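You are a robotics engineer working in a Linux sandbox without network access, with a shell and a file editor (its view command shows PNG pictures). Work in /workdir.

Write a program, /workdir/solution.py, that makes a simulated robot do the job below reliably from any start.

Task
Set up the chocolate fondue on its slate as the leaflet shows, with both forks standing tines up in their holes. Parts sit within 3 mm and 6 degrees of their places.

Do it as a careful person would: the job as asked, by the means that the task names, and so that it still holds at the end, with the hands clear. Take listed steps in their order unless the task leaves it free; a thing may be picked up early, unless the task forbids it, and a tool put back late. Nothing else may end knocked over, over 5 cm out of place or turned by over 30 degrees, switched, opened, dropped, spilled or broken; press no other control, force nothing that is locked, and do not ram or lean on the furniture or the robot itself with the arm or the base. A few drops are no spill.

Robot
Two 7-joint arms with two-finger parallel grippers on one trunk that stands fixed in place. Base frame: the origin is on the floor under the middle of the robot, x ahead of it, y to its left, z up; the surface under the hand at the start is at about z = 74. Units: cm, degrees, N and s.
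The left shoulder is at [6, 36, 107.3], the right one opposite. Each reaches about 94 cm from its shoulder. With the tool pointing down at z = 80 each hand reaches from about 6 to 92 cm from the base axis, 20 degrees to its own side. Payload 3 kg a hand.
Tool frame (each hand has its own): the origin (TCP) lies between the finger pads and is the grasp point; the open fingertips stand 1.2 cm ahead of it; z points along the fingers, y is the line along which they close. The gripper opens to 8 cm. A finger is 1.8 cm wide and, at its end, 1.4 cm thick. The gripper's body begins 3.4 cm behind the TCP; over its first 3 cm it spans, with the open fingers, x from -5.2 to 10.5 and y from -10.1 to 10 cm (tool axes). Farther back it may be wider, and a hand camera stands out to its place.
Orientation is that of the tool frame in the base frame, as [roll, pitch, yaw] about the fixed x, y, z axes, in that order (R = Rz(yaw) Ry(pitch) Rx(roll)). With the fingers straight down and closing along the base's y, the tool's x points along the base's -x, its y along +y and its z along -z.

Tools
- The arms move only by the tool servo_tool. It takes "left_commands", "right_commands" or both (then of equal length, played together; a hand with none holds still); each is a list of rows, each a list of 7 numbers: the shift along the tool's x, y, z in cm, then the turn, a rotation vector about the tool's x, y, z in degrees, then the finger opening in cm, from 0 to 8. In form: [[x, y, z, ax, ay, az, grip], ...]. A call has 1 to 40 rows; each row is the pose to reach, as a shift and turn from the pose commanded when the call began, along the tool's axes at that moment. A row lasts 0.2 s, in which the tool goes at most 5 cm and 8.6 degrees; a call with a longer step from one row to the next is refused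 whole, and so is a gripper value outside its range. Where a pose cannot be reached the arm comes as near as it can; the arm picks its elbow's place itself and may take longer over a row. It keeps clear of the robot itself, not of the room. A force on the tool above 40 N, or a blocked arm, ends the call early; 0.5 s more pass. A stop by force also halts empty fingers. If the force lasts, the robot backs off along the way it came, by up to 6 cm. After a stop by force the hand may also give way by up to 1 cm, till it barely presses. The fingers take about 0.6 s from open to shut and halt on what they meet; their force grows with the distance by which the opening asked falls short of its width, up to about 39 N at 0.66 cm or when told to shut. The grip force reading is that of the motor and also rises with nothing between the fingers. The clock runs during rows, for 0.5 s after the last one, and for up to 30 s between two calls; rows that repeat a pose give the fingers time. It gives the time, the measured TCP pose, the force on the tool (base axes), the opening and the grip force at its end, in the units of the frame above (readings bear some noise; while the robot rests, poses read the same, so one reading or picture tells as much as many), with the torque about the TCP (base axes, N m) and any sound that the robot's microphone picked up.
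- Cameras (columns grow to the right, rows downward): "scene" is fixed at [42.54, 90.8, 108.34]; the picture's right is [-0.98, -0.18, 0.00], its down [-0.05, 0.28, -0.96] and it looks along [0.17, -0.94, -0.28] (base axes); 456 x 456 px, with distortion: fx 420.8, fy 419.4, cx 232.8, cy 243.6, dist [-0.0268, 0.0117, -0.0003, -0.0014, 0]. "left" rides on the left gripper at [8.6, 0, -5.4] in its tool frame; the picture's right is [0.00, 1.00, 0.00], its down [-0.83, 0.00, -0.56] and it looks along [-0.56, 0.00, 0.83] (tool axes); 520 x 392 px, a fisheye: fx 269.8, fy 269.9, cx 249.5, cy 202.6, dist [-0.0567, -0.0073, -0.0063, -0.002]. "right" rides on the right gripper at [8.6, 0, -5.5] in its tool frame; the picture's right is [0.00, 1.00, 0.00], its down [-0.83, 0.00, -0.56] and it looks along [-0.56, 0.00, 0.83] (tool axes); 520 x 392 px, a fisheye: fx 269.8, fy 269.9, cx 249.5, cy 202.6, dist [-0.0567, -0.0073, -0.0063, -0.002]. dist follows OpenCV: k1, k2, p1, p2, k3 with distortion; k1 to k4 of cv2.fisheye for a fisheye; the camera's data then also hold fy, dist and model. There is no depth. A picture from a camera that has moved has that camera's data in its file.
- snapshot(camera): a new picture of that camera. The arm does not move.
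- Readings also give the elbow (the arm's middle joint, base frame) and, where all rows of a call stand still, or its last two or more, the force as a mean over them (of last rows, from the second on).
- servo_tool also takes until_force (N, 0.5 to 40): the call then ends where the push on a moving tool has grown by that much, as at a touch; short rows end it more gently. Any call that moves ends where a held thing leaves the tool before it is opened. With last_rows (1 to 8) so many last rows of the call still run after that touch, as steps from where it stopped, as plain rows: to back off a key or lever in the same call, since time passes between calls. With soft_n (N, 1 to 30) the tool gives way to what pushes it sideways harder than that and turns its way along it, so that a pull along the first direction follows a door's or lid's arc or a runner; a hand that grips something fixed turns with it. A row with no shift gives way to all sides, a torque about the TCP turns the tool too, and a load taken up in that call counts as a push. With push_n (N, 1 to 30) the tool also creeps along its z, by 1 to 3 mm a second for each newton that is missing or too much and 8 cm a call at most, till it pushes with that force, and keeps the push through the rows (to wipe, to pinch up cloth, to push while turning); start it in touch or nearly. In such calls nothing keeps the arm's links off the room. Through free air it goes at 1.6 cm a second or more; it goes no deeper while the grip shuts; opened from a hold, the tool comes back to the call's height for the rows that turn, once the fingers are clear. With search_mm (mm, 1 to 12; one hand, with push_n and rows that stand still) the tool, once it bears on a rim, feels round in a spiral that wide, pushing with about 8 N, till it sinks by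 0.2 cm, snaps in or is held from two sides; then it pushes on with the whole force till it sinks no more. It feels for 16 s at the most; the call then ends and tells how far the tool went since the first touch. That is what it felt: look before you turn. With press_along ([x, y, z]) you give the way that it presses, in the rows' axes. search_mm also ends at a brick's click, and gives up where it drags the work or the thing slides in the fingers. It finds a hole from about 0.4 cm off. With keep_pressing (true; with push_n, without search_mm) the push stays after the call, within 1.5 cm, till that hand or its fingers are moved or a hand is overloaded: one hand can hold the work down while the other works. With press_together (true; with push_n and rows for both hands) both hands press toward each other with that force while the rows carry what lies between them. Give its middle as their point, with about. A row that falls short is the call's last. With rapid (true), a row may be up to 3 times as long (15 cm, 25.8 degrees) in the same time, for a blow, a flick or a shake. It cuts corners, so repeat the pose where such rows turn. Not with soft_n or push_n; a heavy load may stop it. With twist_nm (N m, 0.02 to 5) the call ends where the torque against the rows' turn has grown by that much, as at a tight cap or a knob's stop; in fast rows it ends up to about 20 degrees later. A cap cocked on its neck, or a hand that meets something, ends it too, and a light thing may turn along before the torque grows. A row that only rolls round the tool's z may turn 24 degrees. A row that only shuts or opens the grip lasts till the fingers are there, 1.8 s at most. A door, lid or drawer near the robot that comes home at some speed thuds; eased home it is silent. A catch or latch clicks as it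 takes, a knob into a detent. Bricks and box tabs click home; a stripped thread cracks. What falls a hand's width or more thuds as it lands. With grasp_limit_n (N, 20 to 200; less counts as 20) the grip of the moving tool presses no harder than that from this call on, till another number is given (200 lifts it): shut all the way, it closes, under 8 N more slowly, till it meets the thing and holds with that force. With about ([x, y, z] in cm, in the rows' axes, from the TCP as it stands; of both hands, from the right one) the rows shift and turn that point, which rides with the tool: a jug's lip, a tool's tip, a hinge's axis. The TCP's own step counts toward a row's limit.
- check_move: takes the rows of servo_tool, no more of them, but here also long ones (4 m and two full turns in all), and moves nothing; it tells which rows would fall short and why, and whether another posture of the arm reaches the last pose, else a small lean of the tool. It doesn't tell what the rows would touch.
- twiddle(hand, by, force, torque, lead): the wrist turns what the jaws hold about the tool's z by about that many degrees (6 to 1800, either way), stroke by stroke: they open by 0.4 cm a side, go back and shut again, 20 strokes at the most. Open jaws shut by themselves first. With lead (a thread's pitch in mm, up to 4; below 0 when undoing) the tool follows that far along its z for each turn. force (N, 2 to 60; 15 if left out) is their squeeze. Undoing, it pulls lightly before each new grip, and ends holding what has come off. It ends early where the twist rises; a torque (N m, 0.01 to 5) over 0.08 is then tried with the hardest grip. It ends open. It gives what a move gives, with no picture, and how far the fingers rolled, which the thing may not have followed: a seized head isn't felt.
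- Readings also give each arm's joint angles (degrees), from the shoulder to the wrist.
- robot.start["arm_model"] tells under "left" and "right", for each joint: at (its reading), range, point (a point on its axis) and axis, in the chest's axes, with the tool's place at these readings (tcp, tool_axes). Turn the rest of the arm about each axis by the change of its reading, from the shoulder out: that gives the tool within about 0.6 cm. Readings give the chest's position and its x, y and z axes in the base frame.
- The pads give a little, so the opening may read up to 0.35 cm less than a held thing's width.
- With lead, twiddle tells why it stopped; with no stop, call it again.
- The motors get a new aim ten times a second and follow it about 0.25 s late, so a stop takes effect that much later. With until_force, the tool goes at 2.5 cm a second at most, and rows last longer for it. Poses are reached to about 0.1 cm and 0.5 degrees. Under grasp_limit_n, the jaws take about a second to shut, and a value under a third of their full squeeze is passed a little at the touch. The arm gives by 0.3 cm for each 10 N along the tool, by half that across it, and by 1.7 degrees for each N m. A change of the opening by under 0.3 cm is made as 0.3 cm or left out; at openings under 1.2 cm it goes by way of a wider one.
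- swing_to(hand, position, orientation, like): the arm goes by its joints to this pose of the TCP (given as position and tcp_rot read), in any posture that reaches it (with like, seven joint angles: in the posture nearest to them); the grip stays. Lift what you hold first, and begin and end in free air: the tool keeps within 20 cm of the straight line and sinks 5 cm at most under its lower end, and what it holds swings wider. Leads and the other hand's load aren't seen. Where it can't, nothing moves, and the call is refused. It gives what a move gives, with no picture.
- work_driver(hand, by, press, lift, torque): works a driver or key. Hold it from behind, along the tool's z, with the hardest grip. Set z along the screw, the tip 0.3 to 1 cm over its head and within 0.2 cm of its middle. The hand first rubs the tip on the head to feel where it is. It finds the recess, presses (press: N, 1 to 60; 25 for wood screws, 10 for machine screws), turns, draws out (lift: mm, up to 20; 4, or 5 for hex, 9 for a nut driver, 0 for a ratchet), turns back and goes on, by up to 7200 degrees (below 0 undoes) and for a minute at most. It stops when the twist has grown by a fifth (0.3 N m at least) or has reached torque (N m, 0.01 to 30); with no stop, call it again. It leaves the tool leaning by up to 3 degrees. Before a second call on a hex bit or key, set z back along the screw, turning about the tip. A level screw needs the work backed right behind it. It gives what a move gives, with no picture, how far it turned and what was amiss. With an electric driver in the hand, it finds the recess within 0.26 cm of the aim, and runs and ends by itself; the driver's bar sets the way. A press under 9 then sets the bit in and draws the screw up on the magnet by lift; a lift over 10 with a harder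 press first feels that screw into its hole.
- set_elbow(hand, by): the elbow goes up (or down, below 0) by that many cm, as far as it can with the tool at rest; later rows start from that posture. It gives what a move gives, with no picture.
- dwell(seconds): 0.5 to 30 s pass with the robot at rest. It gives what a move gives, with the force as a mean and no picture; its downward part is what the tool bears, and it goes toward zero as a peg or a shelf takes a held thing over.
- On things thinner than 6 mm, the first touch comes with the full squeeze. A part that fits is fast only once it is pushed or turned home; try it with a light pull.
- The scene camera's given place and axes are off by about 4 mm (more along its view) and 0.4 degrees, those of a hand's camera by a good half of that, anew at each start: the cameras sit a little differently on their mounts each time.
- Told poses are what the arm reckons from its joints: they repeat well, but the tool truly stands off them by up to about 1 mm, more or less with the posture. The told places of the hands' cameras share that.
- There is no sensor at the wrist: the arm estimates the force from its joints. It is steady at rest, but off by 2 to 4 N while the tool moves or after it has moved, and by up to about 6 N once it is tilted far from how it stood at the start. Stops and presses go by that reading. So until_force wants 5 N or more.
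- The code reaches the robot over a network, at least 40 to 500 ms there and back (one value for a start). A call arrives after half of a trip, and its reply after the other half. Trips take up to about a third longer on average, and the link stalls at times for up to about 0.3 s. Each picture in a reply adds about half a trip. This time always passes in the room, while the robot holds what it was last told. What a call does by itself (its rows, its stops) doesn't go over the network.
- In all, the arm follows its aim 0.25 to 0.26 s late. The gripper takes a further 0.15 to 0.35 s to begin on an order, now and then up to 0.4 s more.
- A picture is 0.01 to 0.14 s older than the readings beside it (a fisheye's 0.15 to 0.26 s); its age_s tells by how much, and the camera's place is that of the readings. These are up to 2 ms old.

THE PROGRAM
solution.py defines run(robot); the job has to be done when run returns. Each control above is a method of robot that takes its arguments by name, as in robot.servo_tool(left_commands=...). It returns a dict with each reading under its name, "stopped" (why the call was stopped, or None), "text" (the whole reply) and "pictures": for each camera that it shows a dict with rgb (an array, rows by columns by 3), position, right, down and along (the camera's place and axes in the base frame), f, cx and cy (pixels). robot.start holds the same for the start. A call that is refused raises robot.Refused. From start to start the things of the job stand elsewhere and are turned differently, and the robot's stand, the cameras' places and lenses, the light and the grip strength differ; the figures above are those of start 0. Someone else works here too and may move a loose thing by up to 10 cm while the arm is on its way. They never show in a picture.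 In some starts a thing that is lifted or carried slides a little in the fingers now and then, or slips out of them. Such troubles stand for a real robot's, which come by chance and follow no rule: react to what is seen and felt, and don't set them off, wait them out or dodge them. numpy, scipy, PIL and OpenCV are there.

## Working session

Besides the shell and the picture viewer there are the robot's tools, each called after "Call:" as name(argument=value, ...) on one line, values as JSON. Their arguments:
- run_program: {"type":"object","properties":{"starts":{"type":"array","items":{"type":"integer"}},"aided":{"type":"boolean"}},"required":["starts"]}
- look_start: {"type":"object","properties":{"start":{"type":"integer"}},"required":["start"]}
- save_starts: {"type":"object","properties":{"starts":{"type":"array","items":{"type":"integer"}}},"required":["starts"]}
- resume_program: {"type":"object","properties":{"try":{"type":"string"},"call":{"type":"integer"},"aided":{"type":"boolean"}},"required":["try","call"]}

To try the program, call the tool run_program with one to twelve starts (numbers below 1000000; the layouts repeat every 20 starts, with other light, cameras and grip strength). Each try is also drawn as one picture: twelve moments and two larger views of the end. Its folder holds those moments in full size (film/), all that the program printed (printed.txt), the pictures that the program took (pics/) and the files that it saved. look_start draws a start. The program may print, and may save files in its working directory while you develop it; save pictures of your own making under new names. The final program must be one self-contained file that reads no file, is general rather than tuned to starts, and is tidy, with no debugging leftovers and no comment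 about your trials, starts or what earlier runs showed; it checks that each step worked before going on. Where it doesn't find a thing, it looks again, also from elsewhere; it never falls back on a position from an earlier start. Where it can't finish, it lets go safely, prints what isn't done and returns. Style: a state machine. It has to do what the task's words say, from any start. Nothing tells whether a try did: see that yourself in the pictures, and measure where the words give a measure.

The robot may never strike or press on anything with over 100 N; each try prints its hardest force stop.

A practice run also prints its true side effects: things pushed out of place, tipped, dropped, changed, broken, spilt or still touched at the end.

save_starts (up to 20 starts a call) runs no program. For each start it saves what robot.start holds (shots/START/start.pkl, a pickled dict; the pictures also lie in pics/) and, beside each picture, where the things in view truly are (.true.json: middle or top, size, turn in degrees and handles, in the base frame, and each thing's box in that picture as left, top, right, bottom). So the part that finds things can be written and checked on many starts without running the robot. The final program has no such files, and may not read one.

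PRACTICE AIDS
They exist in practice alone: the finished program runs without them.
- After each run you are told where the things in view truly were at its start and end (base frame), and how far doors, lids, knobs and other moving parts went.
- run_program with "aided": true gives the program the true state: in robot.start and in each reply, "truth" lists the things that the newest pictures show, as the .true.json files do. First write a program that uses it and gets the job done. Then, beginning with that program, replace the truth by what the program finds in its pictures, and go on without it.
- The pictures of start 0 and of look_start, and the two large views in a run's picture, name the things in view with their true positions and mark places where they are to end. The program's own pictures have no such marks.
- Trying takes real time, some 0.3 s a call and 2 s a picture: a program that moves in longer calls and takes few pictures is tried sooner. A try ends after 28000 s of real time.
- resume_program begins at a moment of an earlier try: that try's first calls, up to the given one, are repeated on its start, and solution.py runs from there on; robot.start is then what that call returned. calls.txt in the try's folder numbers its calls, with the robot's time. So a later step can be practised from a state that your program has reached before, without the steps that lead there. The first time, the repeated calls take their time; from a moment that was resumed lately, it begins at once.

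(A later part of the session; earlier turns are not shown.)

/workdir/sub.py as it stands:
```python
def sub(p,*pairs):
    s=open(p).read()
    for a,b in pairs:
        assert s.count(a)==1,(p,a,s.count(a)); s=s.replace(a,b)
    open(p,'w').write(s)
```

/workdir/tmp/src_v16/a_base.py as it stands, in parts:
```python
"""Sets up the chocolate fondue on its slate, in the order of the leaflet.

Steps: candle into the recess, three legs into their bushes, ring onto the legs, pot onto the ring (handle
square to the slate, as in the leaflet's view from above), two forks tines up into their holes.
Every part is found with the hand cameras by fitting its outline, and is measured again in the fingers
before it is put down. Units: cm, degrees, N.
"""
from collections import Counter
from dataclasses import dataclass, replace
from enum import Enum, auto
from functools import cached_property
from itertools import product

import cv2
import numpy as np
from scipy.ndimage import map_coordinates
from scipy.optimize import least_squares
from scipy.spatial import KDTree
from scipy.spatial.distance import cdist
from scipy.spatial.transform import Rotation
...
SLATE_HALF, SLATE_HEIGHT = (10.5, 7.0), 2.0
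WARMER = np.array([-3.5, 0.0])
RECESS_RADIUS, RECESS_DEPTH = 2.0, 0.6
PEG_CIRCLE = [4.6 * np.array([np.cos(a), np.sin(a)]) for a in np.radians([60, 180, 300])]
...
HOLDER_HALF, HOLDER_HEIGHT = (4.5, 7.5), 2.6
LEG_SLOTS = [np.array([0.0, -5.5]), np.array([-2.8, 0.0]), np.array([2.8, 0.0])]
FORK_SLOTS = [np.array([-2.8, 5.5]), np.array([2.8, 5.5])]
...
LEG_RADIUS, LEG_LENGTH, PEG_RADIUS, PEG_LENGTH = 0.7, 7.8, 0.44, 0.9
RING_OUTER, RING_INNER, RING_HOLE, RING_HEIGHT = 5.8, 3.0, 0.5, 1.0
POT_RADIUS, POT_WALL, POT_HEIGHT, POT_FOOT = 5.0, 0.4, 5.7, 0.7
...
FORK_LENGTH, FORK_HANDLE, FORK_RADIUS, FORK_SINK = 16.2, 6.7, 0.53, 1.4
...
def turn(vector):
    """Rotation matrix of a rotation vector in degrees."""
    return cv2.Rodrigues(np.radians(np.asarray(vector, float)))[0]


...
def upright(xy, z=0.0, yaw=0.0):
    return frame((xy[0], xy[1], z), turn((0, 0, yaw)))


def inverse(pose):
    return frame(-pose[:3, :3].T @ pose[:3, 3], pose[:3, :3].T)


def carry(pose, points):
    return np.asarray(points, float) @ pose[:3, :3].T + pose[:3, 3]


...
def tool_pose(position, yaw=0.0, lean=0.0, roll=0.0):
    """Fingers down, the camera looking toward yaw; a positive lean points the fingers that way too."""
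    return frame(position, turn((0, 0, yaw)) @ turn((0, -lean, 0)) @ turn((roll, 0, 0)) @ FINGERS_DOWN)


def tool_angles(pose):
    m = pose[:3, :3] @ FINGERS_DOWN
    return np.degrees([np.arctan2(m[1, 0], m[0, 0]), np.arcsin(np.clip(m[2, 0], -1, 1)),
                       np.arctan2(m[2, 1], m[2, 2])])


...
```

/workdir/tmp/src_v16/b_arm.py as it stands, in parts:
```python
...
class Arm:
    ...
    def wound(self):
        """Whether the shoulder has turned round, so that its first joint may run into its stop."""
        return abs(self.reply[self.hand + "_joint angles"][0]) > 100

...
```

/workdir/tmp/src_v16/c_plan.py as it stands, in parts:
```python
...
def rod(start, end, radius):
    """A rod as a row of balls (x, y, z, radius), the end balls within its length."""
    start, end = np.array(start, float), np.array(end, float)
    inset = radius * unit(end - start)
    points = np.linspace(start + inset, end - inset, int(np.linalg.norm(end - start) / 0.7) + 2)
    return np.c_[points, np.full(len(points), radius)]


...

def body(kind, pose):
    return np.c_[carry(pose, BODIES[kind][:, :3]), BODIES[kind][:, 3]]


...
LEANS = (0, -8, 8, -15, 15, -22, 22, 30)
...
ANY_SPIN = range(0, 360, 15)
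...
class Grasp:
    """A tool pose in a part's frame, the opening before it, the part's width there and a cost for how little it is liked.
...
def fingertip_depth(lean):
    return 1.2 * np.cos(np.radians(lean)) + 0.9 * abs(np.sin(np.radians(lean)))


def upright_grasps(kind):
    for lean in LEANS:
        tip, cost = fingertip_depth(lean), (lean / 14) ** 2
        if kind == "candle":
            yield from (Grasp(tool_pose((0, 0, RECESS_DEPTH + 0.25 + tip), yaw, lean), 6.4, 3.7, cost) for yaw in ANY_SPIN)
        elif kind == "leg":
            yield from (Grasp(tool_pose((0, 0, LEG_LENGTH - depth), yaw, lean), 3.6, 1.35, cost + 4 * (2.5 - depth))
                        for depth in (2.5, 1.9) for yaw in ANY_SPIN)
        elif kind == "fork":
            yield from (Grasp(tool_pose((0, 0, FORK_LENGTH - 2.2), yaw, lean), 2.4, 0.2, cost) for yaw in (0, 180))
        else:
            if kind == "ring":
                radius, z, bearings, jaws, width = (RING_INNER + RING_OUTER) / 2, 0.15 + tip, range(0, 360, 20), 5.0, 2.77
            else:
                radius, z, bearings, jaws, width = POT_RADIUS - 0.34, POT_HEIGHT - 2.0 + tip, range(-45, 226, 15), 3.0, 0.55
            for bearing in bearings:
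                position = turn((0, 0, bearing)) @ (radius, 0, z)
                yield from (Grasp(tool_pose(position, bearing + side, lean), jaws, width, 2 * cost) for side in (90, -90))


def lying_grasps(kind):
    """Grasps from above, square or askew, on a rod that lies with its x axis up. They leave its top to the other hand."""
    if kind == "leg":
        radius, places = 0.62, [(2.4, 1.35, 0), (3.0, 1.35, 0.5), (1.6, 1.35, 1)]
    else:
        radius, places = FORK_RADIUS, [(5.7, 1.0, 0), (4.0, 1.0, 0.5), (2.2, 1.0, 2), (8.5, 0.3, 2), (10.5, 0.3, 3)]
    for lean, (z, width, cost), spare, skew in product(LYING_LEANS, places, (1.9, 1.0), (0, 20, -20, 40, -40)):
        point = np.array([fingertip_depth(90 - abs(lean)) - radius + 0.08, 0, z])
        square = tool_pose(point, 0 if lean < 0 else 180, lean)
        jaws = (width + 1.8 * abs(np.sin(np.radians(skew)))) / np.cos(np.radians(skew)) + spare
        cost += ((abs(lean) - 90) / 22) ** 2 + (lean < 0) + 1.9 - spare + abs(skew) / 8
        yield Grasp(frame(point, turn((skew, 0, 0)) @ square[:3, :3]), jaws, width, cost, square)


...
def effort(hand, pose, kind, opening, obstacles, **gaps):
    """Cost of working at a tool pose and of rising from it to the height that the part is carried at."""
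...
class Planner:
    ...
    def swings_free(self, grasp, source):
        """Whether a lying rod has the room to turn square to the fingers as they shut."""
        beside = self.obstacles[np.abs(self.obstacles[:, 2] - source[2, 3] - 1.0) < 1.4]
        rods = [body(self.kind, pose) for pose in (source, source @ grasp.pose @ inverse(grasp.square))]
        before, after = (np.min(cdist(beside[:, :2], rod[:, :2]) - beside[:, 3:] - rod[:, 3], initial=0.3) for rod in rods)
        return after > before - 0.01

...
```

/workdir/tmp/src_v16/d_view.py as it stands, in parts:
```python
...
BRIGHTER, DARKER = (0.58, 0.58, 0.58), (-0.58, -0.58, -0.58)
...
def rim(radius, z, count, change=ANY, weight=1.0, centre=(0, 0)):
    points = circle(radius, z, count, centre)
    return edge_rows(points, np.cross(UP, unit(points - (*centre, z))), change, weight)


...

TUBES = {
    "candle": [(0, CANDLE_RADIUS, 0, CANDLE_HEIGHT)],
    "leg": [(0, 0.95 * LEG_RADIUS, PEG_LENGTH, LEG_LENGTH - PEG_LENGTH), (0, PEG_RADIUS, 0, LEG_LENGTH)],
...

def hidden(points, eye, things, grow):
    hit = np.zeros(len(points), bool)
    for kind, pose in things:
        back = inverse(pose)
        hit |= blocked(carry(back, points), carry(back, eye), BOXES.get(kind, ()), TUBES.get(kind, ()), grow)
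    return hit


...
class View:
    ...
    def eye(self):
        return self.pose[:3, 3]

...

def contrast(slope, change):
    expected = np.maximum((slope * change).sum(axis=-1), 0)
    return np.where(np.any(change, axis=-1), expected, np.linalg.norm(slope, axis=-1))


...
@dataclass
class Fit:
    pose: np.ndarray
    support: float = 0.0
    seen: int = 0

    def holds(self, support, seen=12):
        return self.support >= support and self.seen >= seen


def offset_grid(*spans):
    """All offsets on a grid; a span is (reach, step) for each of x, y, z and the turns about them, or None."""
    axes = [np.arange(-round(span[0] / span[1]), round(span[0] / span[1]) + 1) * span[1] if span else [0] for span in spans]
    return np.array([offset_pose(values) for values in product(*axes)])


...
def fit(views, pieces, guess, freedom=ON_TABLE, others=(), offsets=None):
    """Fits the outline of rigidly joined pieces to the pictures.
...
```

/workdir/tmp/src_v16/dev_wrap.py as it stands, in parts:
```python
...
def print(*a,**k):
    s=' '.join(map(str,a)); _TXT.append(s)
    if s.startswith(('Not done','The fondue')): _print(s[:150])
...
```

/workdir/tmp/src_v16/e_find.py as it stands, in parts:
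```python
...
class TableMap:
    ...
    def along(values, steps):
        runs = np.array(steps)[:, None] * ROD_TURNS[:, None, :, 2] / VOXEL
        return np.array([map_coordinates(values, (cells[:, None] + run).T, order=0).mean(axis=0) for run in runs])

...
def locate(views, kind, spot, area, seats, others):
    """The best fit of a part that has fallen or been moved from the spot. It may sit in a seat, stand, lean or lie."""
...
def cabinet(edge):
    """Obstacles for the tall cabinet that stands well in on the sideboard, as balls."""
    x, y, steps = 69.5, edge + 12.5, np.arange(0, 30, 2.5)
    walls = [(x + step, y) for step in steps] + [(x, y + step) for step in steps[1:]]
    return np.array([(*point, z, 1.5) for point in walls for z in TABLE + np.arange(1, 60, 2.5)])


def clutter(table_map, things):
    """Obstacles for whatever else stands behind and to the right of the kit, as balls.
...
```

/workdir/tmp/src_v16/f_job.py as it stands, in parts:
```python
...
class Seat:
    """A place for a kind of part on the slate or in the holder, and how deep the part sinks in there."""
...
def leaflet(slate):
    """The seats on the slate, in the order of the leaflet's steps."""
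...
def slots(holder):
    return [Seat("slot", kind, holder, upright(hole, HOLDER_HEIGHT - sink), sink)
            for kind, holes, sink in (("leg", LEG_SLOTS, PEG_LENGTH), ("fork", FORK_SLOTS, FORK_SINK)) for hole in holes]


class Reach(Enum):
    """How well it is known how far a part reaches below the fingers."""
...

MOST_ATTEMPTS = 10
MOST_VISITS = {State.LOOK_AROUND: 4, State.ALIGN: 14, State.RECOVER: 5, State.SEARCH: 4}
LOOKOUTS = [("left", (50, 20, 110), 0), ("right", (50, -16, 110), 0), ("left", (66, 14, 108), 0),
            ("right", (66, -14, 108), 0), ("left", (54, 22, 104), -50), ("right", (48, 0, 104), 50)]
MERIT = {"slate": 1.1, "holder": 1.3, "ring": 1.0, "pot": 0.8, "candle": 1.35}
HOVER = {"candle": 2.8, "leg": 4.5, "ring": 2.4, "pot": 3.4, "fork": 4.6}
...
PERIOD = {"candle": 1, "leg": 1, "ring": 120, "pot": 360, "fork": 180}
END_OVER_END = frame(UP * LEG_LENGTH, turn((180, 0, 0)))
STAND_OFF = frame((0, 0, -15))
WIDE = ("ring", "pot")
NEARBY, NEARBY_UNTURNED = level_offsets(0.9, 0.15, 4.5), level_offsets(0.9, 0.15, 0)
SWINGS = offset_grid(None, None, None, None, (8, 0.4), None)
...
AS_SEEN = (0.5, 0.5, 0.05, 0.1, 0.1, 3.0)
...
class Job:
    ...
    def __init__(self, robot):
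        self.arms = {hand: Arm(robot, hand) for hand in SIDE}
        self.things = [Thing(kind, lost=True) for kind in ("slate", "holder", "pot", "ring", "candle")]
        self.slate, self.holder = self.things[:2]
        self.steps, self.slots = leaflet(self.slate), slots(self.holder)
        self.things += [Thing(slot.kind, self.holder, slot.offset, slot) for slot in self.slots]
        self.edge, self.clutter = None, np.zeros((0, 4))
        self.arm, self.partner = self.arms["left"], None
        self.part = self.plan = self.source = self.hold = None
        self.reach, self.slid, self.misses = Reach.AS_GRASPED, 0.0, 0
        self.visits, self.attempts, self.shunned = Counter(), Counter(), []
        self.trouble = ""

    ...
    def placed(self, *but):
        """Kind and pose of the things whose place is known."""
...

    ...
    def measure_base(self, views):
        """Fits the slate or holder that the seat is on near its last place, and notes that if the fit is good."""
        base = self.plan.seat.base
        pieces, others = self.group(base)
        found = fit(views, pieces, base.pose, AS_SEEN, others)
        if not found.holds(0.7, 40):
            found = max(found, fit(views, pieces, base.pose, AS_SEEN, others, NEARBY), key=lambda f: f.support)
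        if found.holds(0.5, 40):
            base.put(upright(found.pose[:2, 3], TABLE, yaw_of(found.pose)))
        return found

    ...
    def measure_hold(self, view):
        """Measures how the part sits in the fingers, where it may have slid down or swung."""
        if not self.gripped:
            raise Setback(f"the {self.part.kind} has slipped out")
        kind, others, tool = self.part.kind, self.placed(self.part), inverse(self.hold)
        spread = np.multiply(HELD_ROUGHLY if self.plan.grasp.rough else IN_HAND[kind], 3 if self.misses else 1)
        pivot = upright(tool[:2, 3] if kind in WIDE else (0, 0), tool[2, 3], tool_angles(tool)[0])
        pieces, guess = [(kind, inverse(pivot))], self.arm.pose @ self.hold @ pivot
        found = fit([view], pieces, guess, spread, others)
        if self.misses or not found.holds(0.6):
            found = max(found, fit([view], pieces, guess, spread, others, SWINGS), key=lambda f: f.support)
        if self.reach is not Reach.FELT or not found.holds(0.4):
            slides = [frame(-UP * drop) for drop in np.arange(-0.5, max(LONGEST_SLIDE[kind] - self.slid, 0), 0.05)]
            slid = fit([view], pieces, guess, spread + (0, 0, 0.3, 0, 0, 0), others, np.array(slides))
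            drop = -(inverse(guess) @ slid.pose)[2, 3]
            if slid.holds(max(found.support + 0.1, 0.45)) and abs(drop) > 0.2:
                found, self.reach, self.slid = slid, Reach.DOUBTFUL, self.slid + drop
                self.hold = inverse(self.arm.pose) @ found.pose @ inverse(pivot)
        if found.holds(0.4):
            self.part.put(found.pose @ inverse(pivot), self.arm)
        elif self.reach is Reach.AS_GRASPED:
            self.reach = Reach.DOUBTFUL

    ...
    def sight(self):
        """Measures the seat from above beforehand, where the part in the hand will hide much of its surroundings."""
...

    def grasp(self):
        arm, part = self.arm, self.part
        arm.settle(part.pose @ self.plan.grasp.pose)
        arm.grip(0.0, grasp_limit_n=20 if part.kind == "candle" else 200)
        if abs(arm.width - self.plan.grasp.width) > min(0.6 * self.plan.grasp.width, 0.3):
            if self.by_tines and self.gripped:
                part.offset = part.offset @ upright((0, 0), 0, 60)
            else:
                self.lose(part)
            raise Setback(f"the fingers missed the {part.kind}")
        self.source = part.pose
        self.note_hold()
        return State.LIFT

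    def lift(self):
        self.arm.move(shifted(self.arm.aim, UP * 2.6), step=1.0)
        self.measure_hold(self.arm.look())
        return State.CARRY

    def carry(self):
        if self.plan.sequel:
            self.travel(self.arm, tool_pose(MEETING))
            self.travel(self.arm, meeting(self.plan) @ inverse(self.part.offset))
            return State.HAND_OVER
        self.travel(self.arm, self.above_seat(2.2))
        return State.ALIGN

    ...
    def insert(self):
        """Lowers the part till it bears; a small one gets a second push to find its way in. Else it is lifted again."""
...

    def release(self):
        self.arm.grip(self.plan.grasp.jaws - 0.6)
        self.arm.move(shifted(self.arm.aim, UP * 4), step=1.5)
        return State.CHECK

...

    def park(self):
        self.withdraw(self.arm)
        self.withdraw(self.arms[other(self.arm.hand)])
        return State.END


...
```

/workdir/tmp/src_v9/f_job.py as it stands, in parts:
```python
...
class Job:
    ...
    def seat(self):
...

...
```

```bash
cd /workdir && awk 'length>120 {print FILENAME":"FNR": "$0}' src/[a-f]_*.py
```

```text
src/b_arm.py:61:         return max(0.0, (3.5 - self.spare_reach) / 2.7, (28 - self.room) / 5, (35 - self.bend) / 20, (25 - spare_roll) / 20)
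src/b_arm.py:167:         """Nudges the aim, against the joints' friction, till the tool and its load's tip are where the target puts them."""
src/c_plan.py:61:     """Least gap between the table or the obstacles and the gripper, the forearm or the load (balls in the tool frame)."""
src/c_plan.py:136:     """A tool pose in a part's frame, the opening before it, the part's width there and a cost for how little it is liked.
src/c_plan.py:159:             yield from (Grasp(tool_pose((0, 0, RECESS_DEPTH + 0.25 + tip), yaw, lean), 6.4, 3.7, cost) for yaw in ANY_SPIN)
src/c_plan.py:167:                 radius, z, bearings, jaws, width = (RING_INNER + RING_OUTER) / 2, 0.15 + tip, range(0, 360, 20), 5.0, 2.77
src/c_plan.py:169:                 radius, z, bearings, jaws, width = POT_RADIUS - 0.34, POT_HEIGHT - 2.0 + tip, range(-45, 226, 15), 3.0, 0.55
src/c_plan.py:172:                 yield from (Grasp(tool_pose(position, bearing + side, lean), jaws, width, 2 * cost) for side in (90, -90))
src/c_plan.py:176:     """Grasps from above, square or askew, on a rod that lies with its x axis up. They leave its top to the other hand."""
src/c_plan.py:190:     """Grasps on the top of a rod that the other hand holds from the side of its x axis; they lean away from that hand."""
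src/c_plan.py:242:         before, after = (np.min(cdist(beside[:, :2], rod[:, :2]) - beside[:, 3:] - rod[:, 3], initial=0.3) for rod in rods)
src/c_plan.py:252:                 self.place_costs[key] = effort(hand, pose, self.kind, grasp.jaws - 0.8, self.obstacles, least=0.1, ample=1.0)
src/c_plan.py:268:         """The plan for a rod that lies: one hand takes it up and the other to one of the seats. None if there is no way."""
src/d_view.py:65:                 rows += [rim(inner, SLATE_HEIGHT, 14, BRIGHTER, 1.0, hole), rim(outer, SLATE_HEIGHT, 14, DARKER, 0.8, hole)]
src/d_view.py:286:     axes = [np.arange(-round(span[0] / span[1]), round(span[0] / span[1]) + 1) * span[1] if span else [0] for span in spans]
src/e_find.py:142:     turned = fits[max(fits, key=lambda angle: fits[angle].support * min(fits[angle].seen / 20, 1) + 0.15 * (angle == 0))]
src/e_find.py:170:             volume[..., level] = (layers.min(axis=0) + layers.mean(axis=0)).filled(0) / 2 * (layers.count(axis=0) > 1) * free
src/e_find.py:261:     fits += [fit(views, pieces, found.pose, spread, others, offsets) for found in sorted(fits, key=lambda f: -f.support)[:3]]
src/f_job.py:56:             for kind, holes, sink in (("leg", LEG_SLOTS, PEG_LENGTH), ("fork", FORK_SLOTS, FORK_SINK)) for hole in holes]
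src/f_job.py:269:         """Takes a hand to the target: by way of the neutral pose, if there is no direct way or the shoulder is wound."""
src/f_job.py:278:         """Goes to the target clear of all known things, and tells whether there was such a way. A load comes down gently."""
src/f_job.py:358:             self.clutter = np.vstack([cabinet(self.edge), *[clutter(table_map, self.placed()) for table_map in maps[:2]]])
src/f_job.py:612:         """Sets of pictures to seek a part in, each with how far from its last spot, and what fit is then good enough."""
src/f_job.py:627:                 best = max(best, locate(views, part.kind, part.pose, area, seats, self.placed()), key=lambda f: f.support)
```

```bash
cd /workdir && cp solution.py tmp/before_tidy.py && python - <<'P'
from sub import sub
sub('src/a_base.py',
('''"""Sets up the chocolate fondue on its slate, in the order of the leaflet.

Steps: candle into the recess, three legs into their bushes, ring onto the legs, pot onto the ring (handle
square to the slate, as in the leaflet's view from above), two forks tines up into their holes.
Every part is found with the hand cameras by fitting its outline, and is measured again in the fingers
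before it is put down. Units: cm, degrees, N.
"""''','''"""Sets up the chocolate fondue on its slate, in the order of the leaflet.

Steps: candle into the recess, three legs into their bushes, ring onto the legs, pot onto the ring (handle
square to the slate, as in the leaflet's view from above), two forks tines up into their holes.

The state machine (Job, at the end of the file) runs

    LOOK_AROUND > CALIBRATE > CHOOSE > ... > CHOOSE > INSPECT > PARK

and from CHOOSE, for each step,

    (SIGHT) > APPROACH > GRASP > LIFT > CARRY > (HAND_OVER) > ALIGN > (FEEL) > INSERT > RELEASE > CHECK.

Every part is found with the hand cameras by fitting its outline, is measured again in the fingers before it is
put down, and is looked at in its seat afterwards. A setback leads through RECOVER and, for a part that has been
moved or has fallen, SEARCH. What can't be mended ends in PUT_BACK or GIVE_UP.

Units: cm, degrees, N. Poses are 4 x 4 matrices, in the base frame unless something else is said.
"""'''),
('RECESS_RADIUS, RECESS_DEPTH = 2.0, 0.6','RECESS_DEPTH = 0.6'),
('''def carry(pose, points):
''','''def carry(pose, points):
    """Points given in the frame of the pose, in the frame that the pose is given in."""
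'''),
('''def tool_angles(pose):
''','''def tool_angles(pose):
    """Yaw, lean and roll as tool_pose takes them."""
'''))
sub('src/b_arm.py',
('''        return max(0.0, (3.5 - self.spare_reach) / 2.7, (28 - self.room) / 5, (35 - self.bend) / 20, (25 - spare_roll) / 20)''',
'''        return max(0.0, (3.5 - self.spare_reach) / 2.7, (28 - self.room) / 5,
                   (35 - self.bend) / 20, (25 - spare_roll) / 20)'''),
('''"""Nudges the aim, against the joints' friction, till the tool and its load's tip are where the target puts them."""''',
 '''"""Nudges the aim, against the joints' friction, till the tool and its load's tip are on the target."""'''))
s=open('src/c_plan.py').read()
a=s.index('def upright_grasps'); b=s.index('def lying_grasps')
s=s[:a]+'''def wall_grasps(radius, z, bearings, lean, jaws, width, cost):
    """Grasps across a round wall, at each of the bearings from its middle."""
    for bearing, side in product(bearings, (90, -90)):
        yield Grasp(tool_pose(turn((0, 0, bearing)) @ (radius, 0, z), bearing + side, lean), jaws, width, cost)


def upright_grasps(kind):
    """Grasps from above: on the candle's side, a leg's top, a fork's tines and the wall of the ring or the pot."""
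    for lean in LEANS:
        tip, cost = fingertip_depth(lean), (lean / 14) ** 2
        if kind == "candle":
            for yaw in ANY_SPIN:
                yield Grasp(tool_pose((0, 0, RECESS_DEPTH + 0.25 + tip), yaw, lean), 6.4, 3.7, cost)
        elif kind == "leg":
            for depth, yaw in product((2.5, 1.9), ANY_SPIN):
                yield Grasp(tool_pose((0, 0, LEG_LENGTH - depth), yaw, lean), 3.6, 1.35, cost + 4 * (2.5 - depth))
        elif kind == "fork":
            for yaw in (0, 180):
                yield Grasp(tool_pose((0, 0, FORK_LENGTH - 2.2), yaw, lean), 2.4, 0.2, cost)
        elif kind == "ring":
            yield from wall_grasps((RING_INNER + RING_OUTER) / 2, 0.15 + tip, range(0, 360, 20),
                                   lean, jaws=5.0, width=2.77, cost=2 * cost)
        else:
            yield from wall_grasps(POT_RADIUS - 0.34, POT_HEIGHT - 2.0 + tip, range(-45, 226, 15),
                                   lean, jaws=3.0, width=0.55, cost=2 * cost)


'''+s[b:]
open('src/c_plan.py','w').write(s)
sub('src/c_plan.py',
('''"""Least gap between the table or the obstacles and the gripper, the forearm or the load (balls in the tool frame)."""''',
 '''"""Least gap from the table or the obstacles to the gripper, the forearm or the load (balls in the tool frame)."""'''),
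('''"""A tool pose in a part's frame, the opening before it, the part's width there and a cost for how little it is liked.''',
 '''"""A tool pose in a part's frame, the opening before it, the part's width there and how little it is liked.'''),
('''"""Grasps from above, square or askew, on a rod that lies with its x axis up. They leave its top to the other hand."""''',
 '''"""Grasps from above, square or askew, on a rod that lies with its x axis up. They leave its top free."""'''),
('''"""Grasps on the top of a rod that the other hand holds from the side of its x axis; they lean away from that hand."""''',
 '''"""Grasps on the top of a rod, leaning away from the other hand, which holds it from the side of its x axis."""'''),
('''        rods = [body(self.kind, pose) for pose in (source, source @ grasp.pose @ inverse(grasp.square))]
        before, after = (np.min(cdist(beside[:, :2], rod[:, :2]) - beside[:, 3:] - rod[:, 3], initial=0.3) for rod in rods)
''','''        hulls = [body(self.kind, pose) for pose in (source, source @ grasp.pose @ inverse(grasp.square))]
        before, after = (np.min(cdist(beside[:, :2], hull[:, :2]) - beside[:, 3:] - hull[:, 3], initial=0.3)
                         for hull in hulls)
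'''),
('''                self.place_costs[key] = effort(hand, pose, self.kind, grasp.jaws - 0.8, self.obstacles, least=0.1, ample=1.0)''',
'''                self.place_costs[key] = effort(hand, pose, self.kind, grasp.jaws - 0.8, self.obstacles,
                                               least=0.1, ample=1.0)'''),
('''"""The plan for a rod that lies: one hand takes it up and the other to one of the seats. None if there is no way."""''',
 '''"""The plan for a rod that lies: one hand takes it up and the other to a seat. None if there is no way."""'''),
('''def body(kind, pose):
''','''def body(kind, pose):
    """A thing's shape as balls (x, y, z, radius)."""
'''))
sub('src/d_view.py',
('''                rows += [rim(inner, SLATE_HEIGHT, 14, BRIGHTER, 1.0, hole), rim(outer, SLATE_HEIGHT, 14, DARKER, 0.8, hole)]''',
'''                rows += [rim(inner, SLATE_HEIGHT, 14, BRIGHTER, 1.0, hole),
                         rim(outer, SLATE_HEIGHT, 14, DARKER, 0.8, hole)]'''),
('''    axes = [np.arange(-round(span[0] / span[1]), round(span[0] / span[1]) + 1) * span[1] if span else [0] for span in spans]
''','''    def ticks(reach, step):
        count = round(reach / step)
        return np.arange(-count, count + 1) * step

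    axes = [ticks(*span) if span else [0] for span in spans]
'''),
('''TUBES = {
''','''# The things as solids: upright tubes (inner and outer radius, bottom, top) and boxes (low and high corner).
TUBES = {
'''),
('''def hidden(points, eye, things, grow):
''','''def hidden(points, eye, things, grow):
    """Which points the things, grown by a margin, hide from the eye."""
'''),
('''def contrast(slope, change):
''','''def contrast(slope, change):
    """How much of a slope in colour is of the expected change; all of it, where any change will do."""
'''),
('''class Fit:
    pose''','''class Fit:
    """A fitted pose, the share of the outline that the pictures bear out, and how many of its points were in sight."""
    pose'''),
('''def offset_grid(*spans):''','''def best_fit(*fits):
    return max(fits, key=lambda found: found.support)


def offset_grid(*spans):'''))
sub('src/e_find.py',
('''    turned = fits[max(fits, key=lambda angle: fits[angle].support * min(fits[angle].seen / 20, 1) + 0.15 * (angle == 0))]
''','''    scores = {angle: found.support * min(found.seen / 20, 1) + 0.15 * (angle == 0) for angle, found in fits.items()}
    turned = fits[max(scores, key=scores.get)]
'''),
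('''            volume[..., level] = (layers.min(axis=0) + layers.mean(axis=0)).filled(0) / 2 * (layers.count(axis=0) > 1) * free
''','''            seen_twice = layers.count(axis=0) > 1
            volume[..., level] = (layers.min(axis=0) + layers.mean(axis=0)).filled(0) / 2 * (seen_twice & free)
'''),
('''    fits += [fit(views, pieces, found.pose, spread, others, offsets) for found in sorted(fits, key=lambda f: -f.support)[:3]]
''','''    leading = sorted(fits, key=lambda found: -found.support)[:3]
    fits += [fit(views, pieces, found.pose, spread, others, offsets) for found in leading]
'''))
sub('src/f_job.py',
('''    return [Seat("slot", kind, holder, upright(hole, HOLDER_HEIGHT - sink), sink)
            for kind, holes, sink in (("leg", LEG_SLOTS, PEG_LENGTH), ("fork", FORK_SLOTS, FORK_SINK)) for hole in holes]''',
'''    """The seats in the holder, in which the legs and the forks come."""
    return [Seat("slot", kind, holder, upright(hole, HOLDER_HEIGHT - sink), sink)
            for kind, holes, sink in (("leg", LEG_SLOTS, PEG_LENGTH), ("fork", FORK_SLOTS, FORK_SINK))
            for hole in holes]'''),
('''"""Takes a hand to the target: by way of the neutral pose, if there is no direct way or the shoulder is wound."""''',
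 '''"""Takes a hand to the target; past the neutral pose, if there is no direct way or the shoulder is wound."""'''),
('''"""Goes to the target clear of all known things, and tells whether there was such a way. A load comes down gently."""''',
 '''"""Goes to the target clear of all known things, if it can, and tells whether. A load comes down gently."""'''),
('''            self.clutter = np.vstack([cabinet(self.edge), *[clutter(table_map, self.placed()) for table_map in maps[:2]]])''',
'''            self.clutter = np.vstack([cabinet(self.edge), *[clutter(seen, self.placed()) for seen in maps[:2]]])'''),
('''"""Sets of pictures to seek a part in, each with how far from its last spot, and what fit is then good enough."""''',
 '''"""Sets of pictures to seek a part in, each with how far from its last spot, and what fit is good enough."""'''),
('''best = max(best, locate(views, part.kind, part.pose, area, seats, self.placed()), key=lambda f: f.support)''',
 '''best = best_fit(best, locate(views, part.kind, part.pose, area, seats, self.placed()))'''),
('''found = max(found, fit(views, pieces, base.pose, AS_SEEN, others, NEARBY), key=lambda f: f.support)''',
 '''found = best_fit(found, fit(views, pieces, base.pose, AS_SEEN, others, NEARBY))'''),
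('''found = max(found, fit([view], pieces, guess, spread, others, SWINGS), key=lambda f: f.support)''',
 '''found = best_fit(found, fit([view], pieces, guess, spread, others, SWINGS))'''),
('''    def grasp(self):
''','''    def grasp(self):
        """Shuts the fingers and checks their opening. Tines that were met edge on are tried at another turn next."""
'''),
('''    def lift(self):
''','''    def lift(self):
        """Raises the part a little and sees that it has come along."""
'''),
('''    def carry(self):
''','''    def carry(self):
        """Takes the part to above its seat, or to where the other hand takes it over."""
'''),
('''    def release(self):
''','''    def release(self):
        """Opens the fingers no wider than there is room for, and rises clear of the part."""
'''),
('''    def park(self):
''','''    def park(self):
        """Takes both hands away from the work."""
'''),
('''MOST_ATTEMPTS = 10
''','''# Tries for each step of the leaflet, and visits to a state within one try.
MOST_ATTEMPTS = 10
'''),
('''LOOKOUTS = [''','''
# Hand, position and yaw for views of the whole table.
LOOKOUTS = ['''),
('''MERIT = {"slate"''','''
# For each kind: the merit at which it counts as found, the height of the look before it is grasped, how far it can
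# slide down in the fingers, and the turn after which it is the same again.
MERIT = {"slate"'''),
('''END_OVER_END = frame''','''
END_OVER_END = frame'''),
('''        self.part = self.plan = self.source = self.hold = None
        self.reach, self.slid, self.misses = Reach.AS_GRASPED, 0.0, 0
''','''        self.part = self.plan = None
        self.source = None  # where the part was taken from
        self.hold = None  # the part's pose in the tool frame, as grasped and slid since
        self.reach, self.slid, self.misses = Reach.AS_GRASPED, 0.0, 0
'''))
P
./build.sh; awk 'length>120 {print FILENAME":"FNR": "$0}' solution.py; python - <<'P'
import sys; sys.path.insert(0,'tmp')
import numpy as np, before_tidy as A, solution as B
for k in A.SPINS:
    a,b=list(A.upright_grasps(k)),list(B.upright_grasps(k))
    print(k,len(a)==len(b) and all(np.allclose(x.pose,y.pose) and (x.jaws,x.width)==(y.jaws,y.width) and abs(x.cost-y.cost)<1e-9 for x,y in zip(a,b)))
print(np.allclose(A.LEANING,B.LEANING),np.allclose(A.NEARBY,B.NEARBY),np.allclose(A.SWINGS,B.SWINGS))
P
python ls4.py ring,pot,candle 2>&1 | tail -12; sed -n '/^MOST_ATTEMPTS/,/^class Job/p' solution.py
```

```text
candle True
leg True
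ring True
pot True
fork True
True True True
014_start11:12 candle tilt0 z76.3 far0 -> d0.12 tilt1 s1.00 bad0/0@0 5s 
014_start12:12 candle tilt0 z74.9 far7 -> d0.10 tilt0 s0.98 bad0.27/120@22.6 4s 
014_start12:48 ring tilt0 z74.5 far7 -> d0.02 tilt0 s0.68 bad0.21/412@25.2 15s 
014_start12:66 pot tilt0 z76.9 far2 -> d0.11 tilt0 s0.85 bad0.15/370@10.6 15s 
014_start13:10 candle tilt0 z74.9 far10 ->  bad0.28/150@13.6 4s MISS
014_start13:21 candle tilt0 z76.3 far0 -> d0.07 tilt1 s1.00 bad0/0@0 4s 
014_start4:12 candle tilt0 z76.3 far0 -> d0.19 tilt2 s1.00 bad0.34/143@17.5 4s 
014_start4:60 pot tilt0 z76.9 far2 -> d0.21 tilt0 s0.86 bad0.18/326@9.3 15s 
014_start8:10 candle tilt0 z74.9 far5 -> d0.13 tilt0 s0.98 bad0.22/144@17.0 6s 
014_start8:17 candle tilt0 z74.9 far4 -> d0.04 tilt0 s0.97 bad0.28/159@17.3 5s 
015_start133:41 ring tilt0 z74.5 far6 -> d0.13 tilt0 s0.68 bad0.27/235@19.5 14s 
016_start160:55 pot tilt0 z76.9 far10 -> d0.15 tilt0 s0.83 bad0.18/368@10.0 11s 
MOST_ATTEMPTS = 10
MOST_VISITS = {State.LOOK_AROUND: 4, State.ALIGN: 14, State.RECOVER: 5, State.SEARCH: 4}

# Hand, position and yaw for views of the whole table.
LOOKOUTS = [("left", (50, 20, 110), 0), ("right", (50, -16, 110), 0), ("left", (66, 14, 108), 0),
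            ("right", (66, -14, 108), 0), ("left", (54, 22, 104), -50), ("right", (48, 0, 104), 50)]

# For each kind: the merit at which it counts as found, the height of the look before it is grasped, how far it can
# slide down in the fingers, and the turn after which it is the same again.
MERIT = {"slate": 1.1, "holder": 1.3, "ring": 1.0, "pot": 0.8, "candle": 1.35}
HOVER = {"candle": 2.8, "leg": 4.5, "ring": 2.4, "pot": 3.4, "fork": 4.6}
LONGEST_SLIDE = {"candle": 0.9, "leg": 2.8, "ring": 0.8, "pot": 1.9, "fork": 3.0}
PERIOD = {"candle": 1, "leg": 1, "ring": 120, "pot": 360, "fork": 180}

END_OVER_END = frame(UP * LEG_LENGTH, turn((180, 0, 0)))
STAND_OFF = frame((0, 0, -15))
WIDE = ("ring", "pot")
NEARBY, NEARBY_UNTURNED = level_offsets(0.9, 0.15, 4.5), level_offsets(0.9, 0.15, 0)
SWINGS = offset_grid(None, None, None, None, (8, 0.4), None)
NUDGES = [(0, 0), (0, 0), (0.1, 0), (-0.1, 0), (0, 0.1), (0, -0.1), (0, 0), (0.18, 0), (-0.18, 0)]

# Spreads expected in x, y, z and the turns about them.
IN_HAND = {"candle": (0.06, 0.05, 0.03, 1.0, 1.0, 0), "leg": (0.08, 0.08, 0.03, 0.5, 0.4, 0),
           "ring": (0.1, 0.07, 0.1, 1.5, 1.0, 2.0), "pot": (0.1, 0.07, 0.12, 1.5, 0.7, 3.0),
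           "fork": (0.08, 0.1, 0.03, 0.7, 0.4, 0)}
HELD_ROUGHLY = (0.2, 0.08, 0.1, 0.7, 2.5, 0)
AS_SEEN = (0.5, 0.5, 0.05, 0.1, 0.1, 3.0)
AS_PUT = (0.2, 0.2, 0.2, 2.0, 2.0, 3.0)


class Job:
```

```bash
cd /workdir && python ls4.py candle 3:7 2>&1 | tail -4; grep -c "_LOG\|pickle\|truth\|open(" solution.py; md5sum solution.py; cp solution.py tmp/final_a.py
```

```text
011_start1:12 candle tilt0 z74.9 far7 -> d0.27 tilt0 s0.98 bad0.42/172@23.3 9s 
014_start13:10 candle tilt0 z74.9 far10 -> d0.10 tilt0 s0.97 bad0.36/191@32.1 7s 
0
7533a8bb44871f4d1ec157701a4abdb0  solution.py
```

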